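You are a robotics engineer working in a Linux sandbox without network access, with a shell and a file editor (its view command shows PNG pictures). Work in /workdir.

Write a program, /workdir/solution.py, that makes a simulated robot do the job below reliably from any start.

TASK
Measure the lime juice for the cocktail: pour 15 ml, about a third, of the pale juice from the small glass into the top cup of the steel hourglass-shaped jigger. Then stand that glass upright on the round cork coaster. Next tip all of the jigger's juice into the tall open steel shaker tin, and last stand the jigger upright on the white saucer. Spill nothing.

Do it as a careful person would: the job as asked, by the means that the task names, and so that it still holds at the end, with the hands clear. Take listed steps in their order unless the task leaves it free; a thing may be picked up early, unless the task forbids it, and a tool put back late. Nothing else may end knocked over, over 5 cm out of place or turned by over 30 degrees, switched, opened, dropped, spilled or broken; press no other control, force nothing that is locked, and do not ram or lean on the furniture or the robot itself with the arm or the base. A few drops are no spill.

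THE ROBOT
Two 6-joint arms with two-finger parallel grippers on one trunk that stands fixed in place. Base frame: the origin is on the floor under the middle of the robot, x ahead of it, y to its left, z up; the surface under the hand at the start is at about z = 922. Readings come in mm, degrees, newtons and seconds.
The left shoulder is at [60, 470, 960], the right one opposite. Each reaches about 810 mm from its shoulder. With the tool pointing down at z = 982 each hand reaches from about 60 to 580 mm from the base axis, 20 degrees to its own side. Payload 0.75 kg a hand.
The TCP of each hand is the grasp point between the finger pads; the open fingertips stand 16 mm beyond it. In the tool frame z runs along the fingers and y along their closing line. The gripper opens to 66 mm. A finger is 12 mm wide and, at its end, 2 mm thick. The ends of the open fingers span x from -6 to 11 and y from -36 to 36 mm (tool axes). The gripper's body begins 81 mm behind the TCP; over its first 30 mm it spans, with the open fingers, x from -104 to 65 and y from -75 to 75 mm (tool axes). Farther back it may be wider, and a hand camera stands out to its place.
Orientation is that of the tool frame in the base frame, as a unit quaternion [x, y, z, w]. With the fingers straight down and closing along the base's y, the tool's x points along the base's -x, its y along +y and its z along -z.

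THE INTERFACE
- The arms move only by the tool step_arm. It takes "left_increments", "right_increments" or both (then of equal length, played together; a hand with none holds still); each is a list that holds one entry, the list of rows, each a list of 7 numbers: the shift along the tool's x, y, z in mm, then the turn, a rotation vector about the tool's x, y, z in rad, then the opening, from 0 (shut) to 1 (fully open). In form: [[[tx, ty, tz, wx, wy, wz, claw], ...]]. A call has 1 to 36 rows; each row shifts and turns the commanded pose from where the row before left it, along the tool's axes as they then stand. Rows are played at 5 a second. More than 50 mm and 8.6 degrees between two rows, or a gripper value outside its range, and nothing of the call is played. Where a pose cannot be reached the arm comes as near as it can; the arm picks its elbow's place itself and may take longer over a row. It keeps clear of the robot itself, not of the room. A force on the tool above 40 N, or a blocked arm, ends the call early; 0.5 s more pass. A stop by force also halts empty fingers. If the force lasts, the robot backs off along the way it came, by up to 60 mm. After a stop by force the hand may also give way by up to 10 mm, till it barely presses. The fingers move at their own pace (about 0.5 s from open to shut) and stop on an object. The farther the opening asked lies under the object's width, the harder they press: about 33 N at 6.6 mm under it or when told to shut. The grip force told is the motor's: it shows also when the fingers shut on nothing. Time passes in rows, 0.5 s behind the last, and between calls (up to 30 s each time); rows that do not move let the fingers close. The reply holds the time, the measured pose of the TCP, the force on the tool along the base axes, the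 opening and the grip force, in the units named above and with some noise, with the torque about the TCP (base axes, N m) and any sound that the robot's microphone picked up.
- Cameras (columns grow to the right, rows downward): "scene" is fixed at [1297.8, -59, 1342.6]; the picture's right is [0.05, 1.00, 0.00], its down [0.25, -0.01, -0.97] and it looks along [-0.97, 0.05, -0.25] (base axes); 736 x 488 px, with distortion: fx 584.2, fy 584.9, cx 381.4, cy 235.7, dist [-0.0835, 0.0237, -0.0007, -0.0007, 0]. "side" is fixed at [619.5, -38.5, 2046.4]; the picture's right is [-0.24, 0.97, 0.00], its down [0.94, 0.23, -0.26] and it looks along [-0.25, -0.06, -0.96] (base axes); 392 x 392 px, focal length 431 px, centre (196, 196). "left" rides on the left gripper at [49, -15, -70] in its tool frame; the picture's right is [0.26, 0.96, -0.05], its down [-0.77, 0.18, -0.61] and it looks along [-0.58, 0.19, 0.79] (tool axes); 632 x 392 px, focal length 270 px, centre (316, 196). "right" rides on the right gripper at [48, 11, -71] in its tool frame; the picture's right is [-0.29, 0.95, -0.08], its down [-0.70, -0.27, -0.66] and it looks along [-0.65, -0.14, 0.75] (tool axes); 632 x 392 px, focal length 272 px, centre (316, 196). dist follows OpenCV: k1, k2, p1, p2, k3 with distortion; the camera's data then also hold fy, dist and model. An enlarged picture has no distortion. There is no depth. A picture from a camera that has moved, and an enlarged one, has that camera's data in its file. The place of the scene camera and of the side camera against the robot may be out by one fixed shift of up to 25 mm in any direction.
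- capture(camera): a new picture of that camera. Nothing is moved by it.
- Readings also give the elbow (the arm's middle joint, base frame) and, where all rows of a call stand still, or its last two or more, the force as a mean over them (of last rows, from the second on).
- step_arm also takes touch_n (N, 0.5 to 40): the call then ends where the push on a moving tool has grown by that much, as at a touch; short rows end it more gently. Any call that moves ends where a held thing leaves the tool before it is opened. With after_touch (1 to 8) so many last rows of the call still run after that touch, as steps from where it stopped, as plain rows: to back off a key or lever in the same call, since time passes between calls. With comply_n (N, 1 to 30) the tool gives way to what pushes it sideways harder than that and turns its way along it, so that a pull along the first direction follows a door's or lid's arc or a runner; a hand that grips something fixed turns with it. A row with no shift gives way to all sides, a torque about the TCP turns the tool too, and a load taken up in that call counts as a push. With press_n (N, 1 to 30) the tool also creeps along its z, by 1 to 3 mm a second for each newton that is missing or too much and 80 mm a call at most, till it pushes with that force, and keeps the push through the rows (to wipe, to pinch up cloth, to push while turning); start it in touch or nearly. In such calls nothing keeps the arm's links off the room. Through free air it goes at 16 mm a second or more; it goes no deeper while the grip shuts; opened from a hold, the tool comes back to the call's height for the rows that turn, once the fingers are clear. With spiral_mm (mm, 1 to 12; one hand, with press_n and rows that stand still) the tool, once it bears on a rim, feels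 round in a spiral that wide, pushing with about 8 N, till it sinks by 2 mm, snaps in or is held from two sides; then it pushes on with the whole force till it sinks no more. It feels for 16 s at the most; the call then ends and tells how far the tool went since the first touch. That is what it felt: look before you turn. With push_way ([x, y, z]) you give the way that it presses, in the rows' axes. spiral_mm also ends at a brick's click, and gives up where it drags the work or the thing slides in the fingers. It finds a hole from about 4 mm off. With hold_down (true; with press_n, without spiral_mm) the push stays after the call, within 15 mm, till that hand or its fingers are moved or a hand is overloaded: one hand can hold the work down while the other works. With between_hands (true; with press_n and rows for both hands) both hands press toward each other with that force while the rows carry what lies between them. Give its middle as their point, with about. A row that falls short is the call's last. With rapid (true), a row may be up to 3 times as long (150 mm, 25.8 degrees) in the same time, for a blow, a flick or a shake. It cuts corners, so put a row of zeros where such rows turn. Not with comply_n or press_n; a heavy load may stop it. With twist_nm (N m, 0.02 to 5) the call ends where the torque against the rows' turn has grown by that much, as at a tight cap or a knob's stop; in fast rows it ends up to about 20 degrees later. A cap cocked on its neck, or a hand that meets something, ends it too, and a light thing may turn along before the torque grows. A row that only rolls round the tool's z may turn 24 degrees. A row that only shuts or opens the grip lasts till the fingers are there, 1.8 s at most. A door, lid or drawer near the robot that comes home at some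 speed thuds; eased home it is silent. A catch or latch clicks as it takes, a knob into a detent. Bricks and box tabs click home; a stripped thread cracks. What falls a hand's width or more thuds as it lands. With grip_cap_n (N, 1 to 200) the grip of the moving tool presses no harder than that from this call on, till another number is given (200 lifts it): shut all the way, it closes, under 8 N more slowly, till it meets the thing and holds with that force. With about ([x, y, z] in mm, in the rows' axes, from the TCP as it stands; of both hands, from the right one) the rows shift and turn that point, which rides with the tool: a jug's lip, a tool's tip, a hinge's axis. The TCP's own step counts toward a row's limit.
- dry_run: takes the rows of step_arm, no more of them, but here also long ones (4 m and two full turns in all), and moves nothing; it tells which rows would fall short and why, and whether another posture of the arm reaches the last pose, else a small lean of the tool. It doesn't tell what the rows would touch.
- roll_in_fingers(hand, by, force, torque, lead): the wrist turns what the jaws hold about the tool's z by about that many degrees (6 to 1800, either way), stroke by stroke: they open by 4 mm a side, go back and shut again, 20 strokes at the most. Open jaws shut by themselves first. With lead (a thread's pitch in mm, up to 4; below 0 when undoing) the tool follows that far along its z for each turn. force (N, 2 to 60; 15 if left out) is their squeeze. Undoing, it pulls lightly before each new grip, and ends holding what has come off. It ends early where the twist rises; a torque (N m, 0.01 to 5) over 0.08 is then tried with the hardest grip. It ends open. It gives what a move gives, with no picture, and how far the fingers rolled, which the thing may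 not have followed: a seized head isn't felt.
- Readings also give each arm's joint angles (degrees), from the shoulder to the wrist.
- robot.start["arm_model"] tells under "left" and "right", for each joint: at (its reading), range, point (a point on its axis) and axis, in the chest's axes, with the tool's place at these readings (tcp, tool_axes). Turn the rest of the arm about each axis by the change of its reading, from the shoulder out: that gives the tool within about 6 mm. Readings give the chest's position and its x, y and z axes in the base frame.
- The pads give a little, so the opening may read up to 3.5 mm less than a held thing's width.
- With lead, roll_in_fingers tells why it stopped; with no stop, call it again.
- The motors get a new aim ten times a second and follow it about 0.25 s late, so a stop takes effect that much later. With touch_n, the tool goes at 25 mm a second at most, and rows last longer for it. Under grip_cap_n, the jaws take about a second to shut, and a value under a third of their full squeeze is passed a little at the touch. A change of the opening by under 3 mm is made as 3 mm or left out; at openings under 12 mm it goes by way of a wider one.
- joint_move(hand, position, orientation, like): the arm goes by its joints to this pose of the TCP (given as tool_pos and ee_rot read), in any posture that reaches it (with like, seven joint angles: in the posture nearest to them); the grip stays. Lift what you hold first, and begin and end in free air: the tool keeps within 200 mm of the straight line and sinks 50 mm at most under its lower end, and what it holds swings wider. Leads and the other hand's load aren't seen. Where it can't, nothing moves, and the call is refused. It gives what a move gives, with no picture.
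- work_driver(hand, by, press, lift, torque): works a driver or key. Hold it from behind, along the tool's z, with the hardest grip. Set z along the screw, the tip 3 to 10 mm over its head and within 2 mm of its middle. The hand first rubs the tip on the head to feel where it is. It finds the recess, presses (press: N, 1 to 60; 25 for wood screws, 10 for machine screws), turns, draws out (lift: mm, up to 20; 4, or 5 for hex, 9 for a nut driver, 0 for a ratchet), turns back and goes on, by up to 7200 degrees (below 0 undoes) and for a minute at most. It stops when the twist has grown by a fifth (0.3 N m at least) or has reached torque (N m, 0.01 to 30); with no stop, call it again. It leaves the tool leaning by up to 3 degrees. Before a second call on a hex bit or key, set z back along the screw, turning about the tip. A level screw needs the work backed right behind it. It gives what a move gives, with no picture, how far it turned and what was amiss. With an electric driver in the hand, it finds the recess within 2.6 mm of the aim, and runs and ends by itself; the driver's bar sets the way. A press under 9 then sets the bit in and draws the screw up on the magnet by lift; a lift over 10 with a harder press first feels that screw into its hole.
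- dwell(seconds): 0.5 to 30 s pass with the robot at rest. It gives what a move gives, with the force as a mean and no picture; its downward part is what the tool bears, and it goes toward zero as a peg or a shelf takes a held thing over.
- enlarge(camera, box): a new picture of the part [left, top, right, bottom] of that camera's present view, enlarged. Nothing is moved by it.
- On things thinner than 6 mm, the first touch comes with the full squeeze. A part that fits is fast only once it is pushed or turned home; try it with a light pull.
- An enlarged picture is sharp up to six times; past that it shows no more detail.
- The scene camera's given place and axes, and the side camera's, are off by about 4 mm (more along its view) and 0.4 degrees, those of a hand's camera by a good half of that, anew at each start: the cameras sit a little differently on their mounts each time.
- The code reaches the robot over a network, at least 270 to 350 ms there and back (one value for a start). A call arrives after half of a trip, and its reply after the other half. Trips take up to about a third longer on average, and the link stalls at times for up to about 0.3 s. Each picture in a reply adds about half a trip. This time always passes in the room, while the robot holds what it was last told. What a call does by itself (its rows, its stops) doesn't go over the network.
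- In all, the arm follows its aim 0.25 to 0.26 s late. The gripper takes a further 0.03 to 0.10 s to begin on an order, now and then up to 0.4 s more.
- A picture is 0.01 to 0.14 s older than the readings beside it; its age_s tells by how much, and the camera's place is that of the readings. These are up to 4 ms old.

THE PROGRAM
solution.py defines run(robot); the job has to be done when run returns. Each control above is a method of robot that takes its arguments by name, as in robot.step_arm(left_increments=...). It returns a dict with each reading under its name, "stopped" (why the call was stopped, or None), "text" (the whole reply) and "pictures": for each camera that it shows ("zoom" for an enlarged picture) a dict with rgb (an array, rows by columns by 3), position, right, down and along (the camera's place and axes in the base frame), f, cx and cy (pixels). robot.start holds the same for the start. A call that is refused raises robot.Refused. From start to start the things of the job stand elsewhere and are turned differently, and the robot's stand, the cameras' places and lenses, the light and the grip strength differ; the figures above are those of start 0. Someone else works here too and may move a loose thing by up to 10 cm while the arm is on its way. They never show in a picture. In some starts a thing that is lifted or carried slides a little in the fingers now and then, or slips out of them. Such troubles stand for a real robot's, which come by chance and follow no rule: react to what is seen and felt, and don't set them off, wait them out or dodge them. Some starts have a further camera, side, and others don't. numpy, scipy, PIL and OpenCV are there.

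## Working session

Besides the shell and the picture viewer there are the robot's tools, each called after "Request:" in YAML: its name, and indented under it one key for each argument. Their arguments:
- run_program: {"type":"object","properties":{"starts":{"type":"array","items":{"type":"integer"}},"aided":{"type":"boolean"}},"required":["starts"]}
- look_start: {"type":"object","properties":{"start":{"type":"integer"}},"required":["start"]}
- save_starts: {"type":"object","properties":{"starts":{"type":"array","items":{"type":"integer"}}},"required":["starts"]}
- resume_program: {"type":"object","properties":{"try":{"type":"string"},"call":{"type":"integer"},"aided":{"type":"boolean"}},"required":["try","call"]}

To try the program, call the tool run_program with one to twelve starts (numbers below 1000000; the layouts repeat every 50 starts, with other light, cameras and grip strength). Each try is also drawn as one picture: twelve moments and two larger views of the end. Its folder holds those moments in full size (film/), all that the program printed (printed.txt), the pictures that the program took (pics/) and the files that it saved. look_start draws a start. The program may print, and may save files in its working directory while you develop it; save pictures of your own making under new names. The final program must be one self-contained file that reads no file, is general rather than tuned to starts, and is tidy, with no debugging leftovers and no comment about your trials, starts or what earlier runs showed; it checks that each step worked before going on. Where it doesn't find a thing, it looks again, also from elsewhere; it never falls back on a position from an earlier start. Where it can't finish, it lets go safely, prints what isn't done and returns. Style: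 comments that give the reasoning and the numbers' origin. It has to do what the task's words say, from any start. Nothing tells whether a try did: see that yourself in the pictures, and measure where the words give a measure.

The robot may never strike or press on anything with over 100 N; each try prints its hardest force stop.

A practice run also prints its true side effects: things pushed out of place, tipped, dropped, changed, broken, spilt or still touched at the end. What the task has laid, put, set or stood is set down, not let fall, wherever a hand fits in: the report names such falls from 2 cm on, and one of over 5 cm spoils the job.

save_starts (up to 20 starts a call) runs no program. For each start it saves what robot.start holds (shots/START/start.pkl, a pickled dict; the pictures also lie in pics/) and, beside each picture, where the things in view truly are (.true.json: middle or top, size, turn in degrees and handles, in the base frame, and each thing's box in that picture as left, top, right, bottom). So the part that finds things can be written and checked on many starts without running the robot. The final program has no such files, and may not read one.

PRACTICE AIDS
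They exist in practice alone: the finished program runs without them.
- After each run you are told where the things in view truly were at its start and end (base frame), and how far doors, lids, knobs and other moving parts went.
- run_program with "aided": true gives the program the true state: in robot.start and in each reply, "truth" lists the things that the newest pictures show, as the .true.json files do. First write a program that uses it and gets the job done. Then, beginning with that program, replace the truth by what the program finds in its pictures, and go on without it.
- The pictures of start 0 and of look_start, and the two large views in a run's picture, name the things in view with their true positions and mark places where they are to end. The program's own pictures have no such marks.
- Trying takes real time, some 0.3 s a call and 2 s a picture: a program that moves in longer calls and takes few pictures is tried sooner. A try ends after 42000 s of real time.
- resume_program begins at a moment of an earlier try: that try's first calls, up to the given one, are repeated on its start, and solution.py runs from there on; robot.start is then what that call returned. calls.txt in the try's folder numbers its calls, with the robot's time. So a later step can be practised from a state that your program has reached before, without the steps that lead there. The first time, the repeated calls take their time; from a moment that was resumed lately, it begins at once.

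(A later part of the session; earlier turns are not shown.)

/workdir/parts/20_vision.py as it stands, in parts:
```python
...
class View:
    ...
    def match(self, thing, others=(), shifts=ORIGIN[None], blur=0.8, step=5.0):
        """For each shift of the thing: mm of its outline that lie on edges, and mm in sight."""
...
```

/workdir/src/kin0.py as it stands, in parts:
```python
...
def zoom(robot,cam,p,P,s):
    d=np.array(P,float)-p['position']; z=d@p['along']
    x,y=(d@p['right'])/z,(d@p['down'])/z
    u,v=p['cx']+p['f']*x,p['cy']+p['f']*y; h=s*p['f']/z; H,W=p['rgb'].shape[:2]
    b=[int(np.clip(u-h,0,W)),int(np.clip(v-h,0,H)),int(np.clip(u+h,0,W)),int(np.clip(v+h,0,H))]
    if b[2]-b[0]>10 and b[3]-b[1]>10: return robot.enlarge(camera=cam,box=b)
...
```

View /workdir/pics/levels_40_49.jpg

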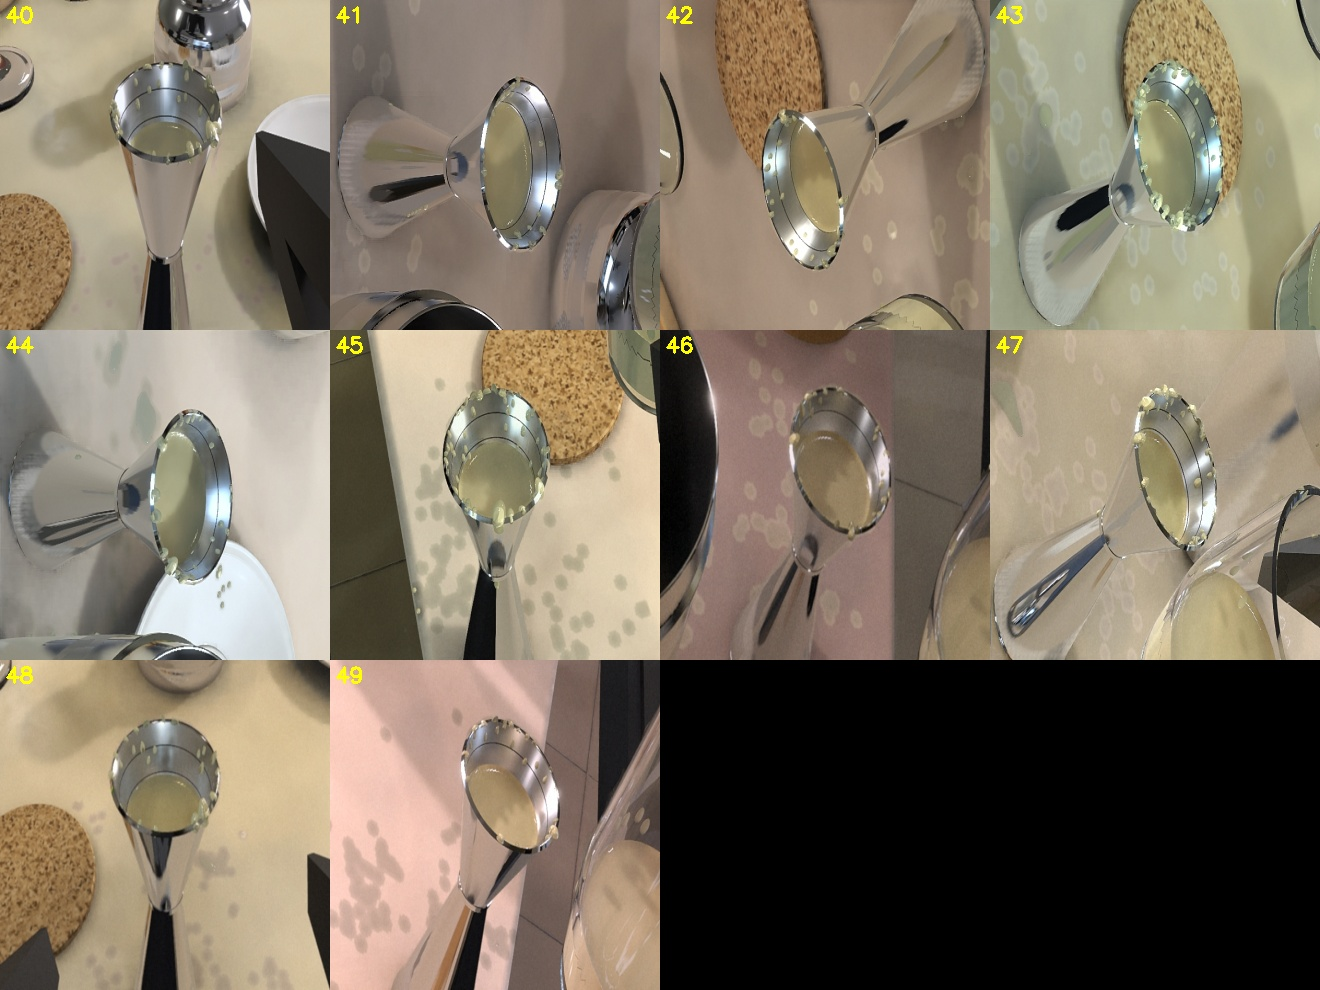

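View /workdir/pics/levels_47.jpg

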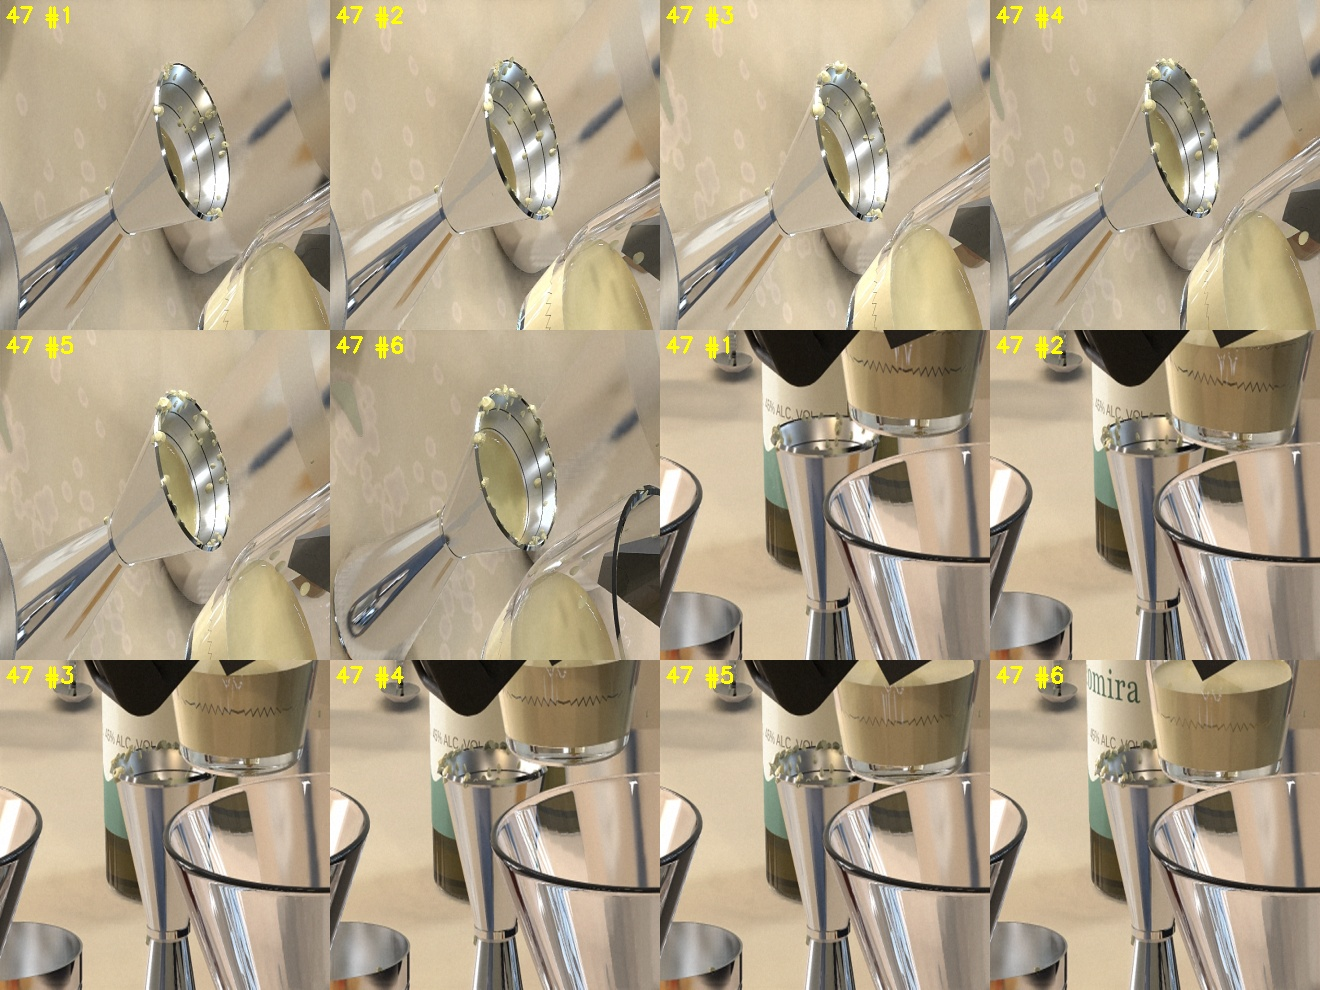

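```bash
cd /workdir; grep -n -i -B3 -A3 "stop\|force" runs/048_start44/calls.txt | cut -c1-220 | head -20; grep -n dwell runs/048_start44/calls.txt; ls runs/048_start44/film | tr '\n' ' '; python3 - <<'E'
import glob,json,cv2,numpy as np,re
tiles=[]
for s in range(40,50):
    d=glob.glob(f'runs/04[89]_start{s}')[0]
    L=[l.split() for l in open(d+'/calls.txt') if re.match(r'\d+ ',l)]
    k=max(i for i,l in enumerate(L) if l[3].startswith('dwell'))
    j=k+1
    while L[j+1][3].startswith('enlarge'): j+=1
    n=sum(l[3].startswith('enlarge') for l in L[:j+1])
    f=sorted(glob.glob(d+'/pics/*zoom.png'))[n-1]
    im=cv2.resize(cv2.imread(f),(420,260),interpolation=cv2.INTER_AREA); cv2.putText(im,str(s),(5,22),0,.7,(0,255,255),2); tiles.append(im)
while len(tiles)%3: tiles.append(tiles[0]*0)
cv2.imwrite('pics/tipped_40_49.jpg',np.vstack([np.hstack(tiles[i:i+3]) for i in range(0,len(tiles),3)]))
ims=[cv2.imread(f'runs/049_start{s}/film.png')[600:,:640] for s in range(45,50)]
ims.append(ims[0]*0)
cv2.imwrite('pics/end_45_49.jpg',np.vstack([np.hstack(ims[i:i+2]) for i in (0,2,4)]))
E
```

```text
234:234 463.2 s dwell
00_0s.png 01_31s.png 02_87s.png 03_111s.png 04_149s.png 05_176s.png 06_224s.png 07_265s.png 08_347s.png 09_444s.png 10_524s.png 11_631s.png 
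```

View /workdir/pics/tipped_40_49.jpg

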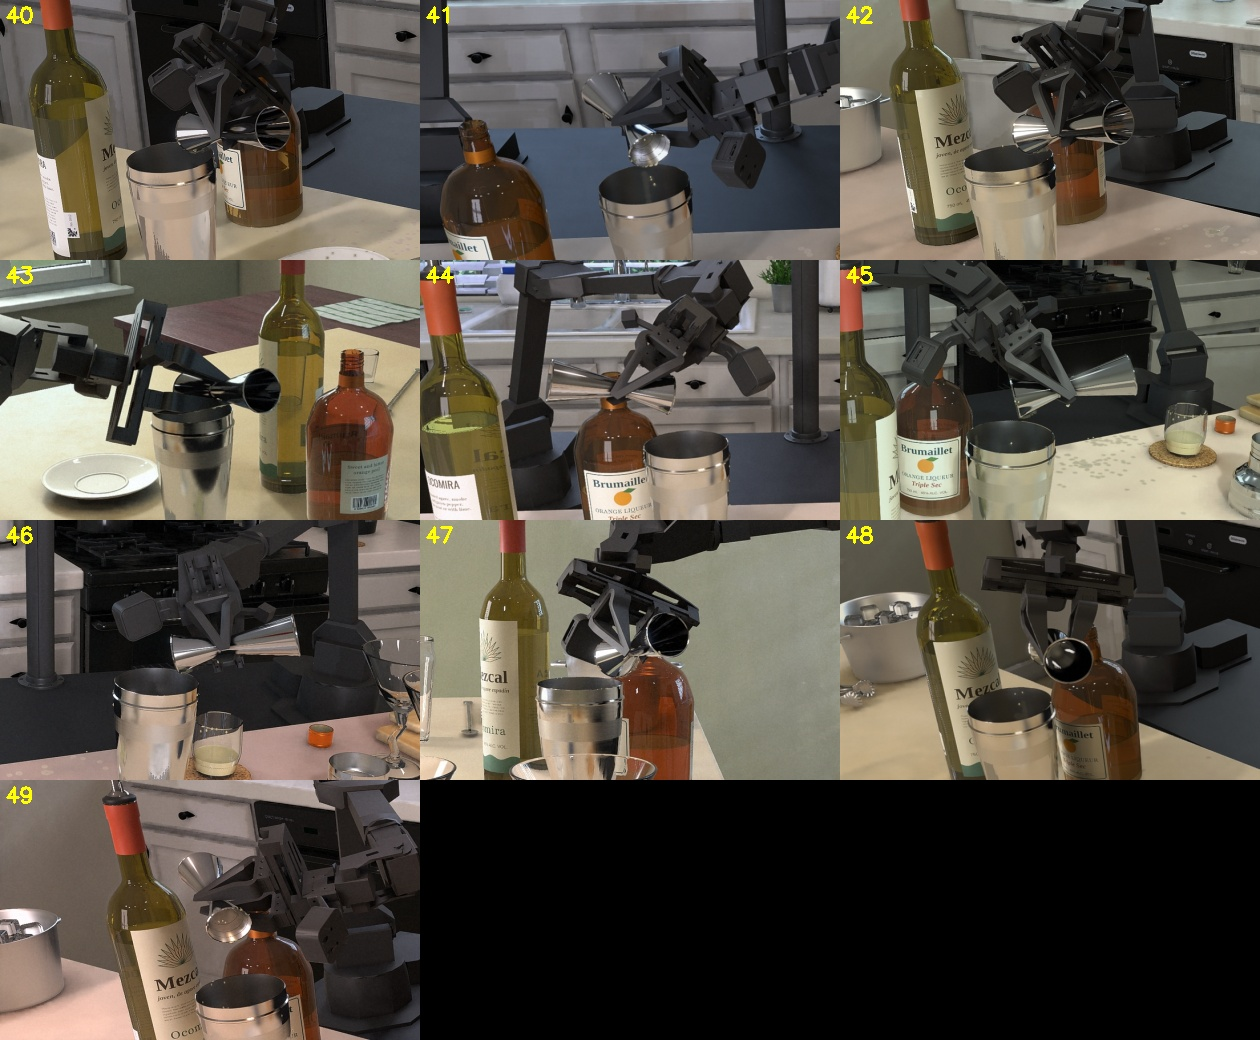

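View /workdir/pics/end_45_49.jpg

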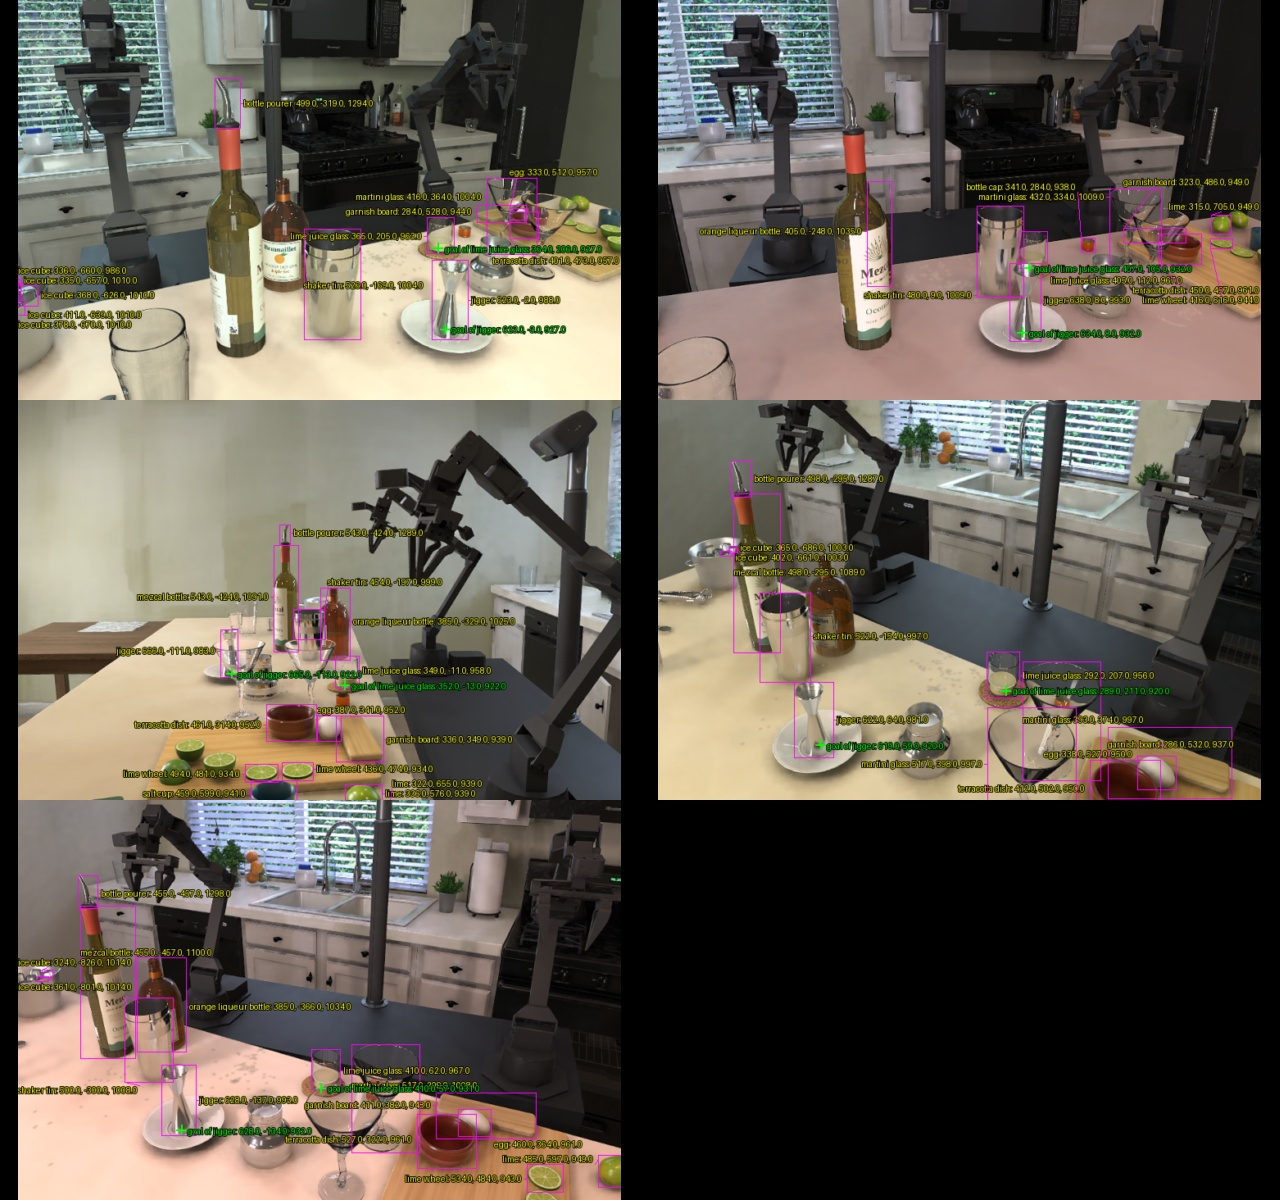

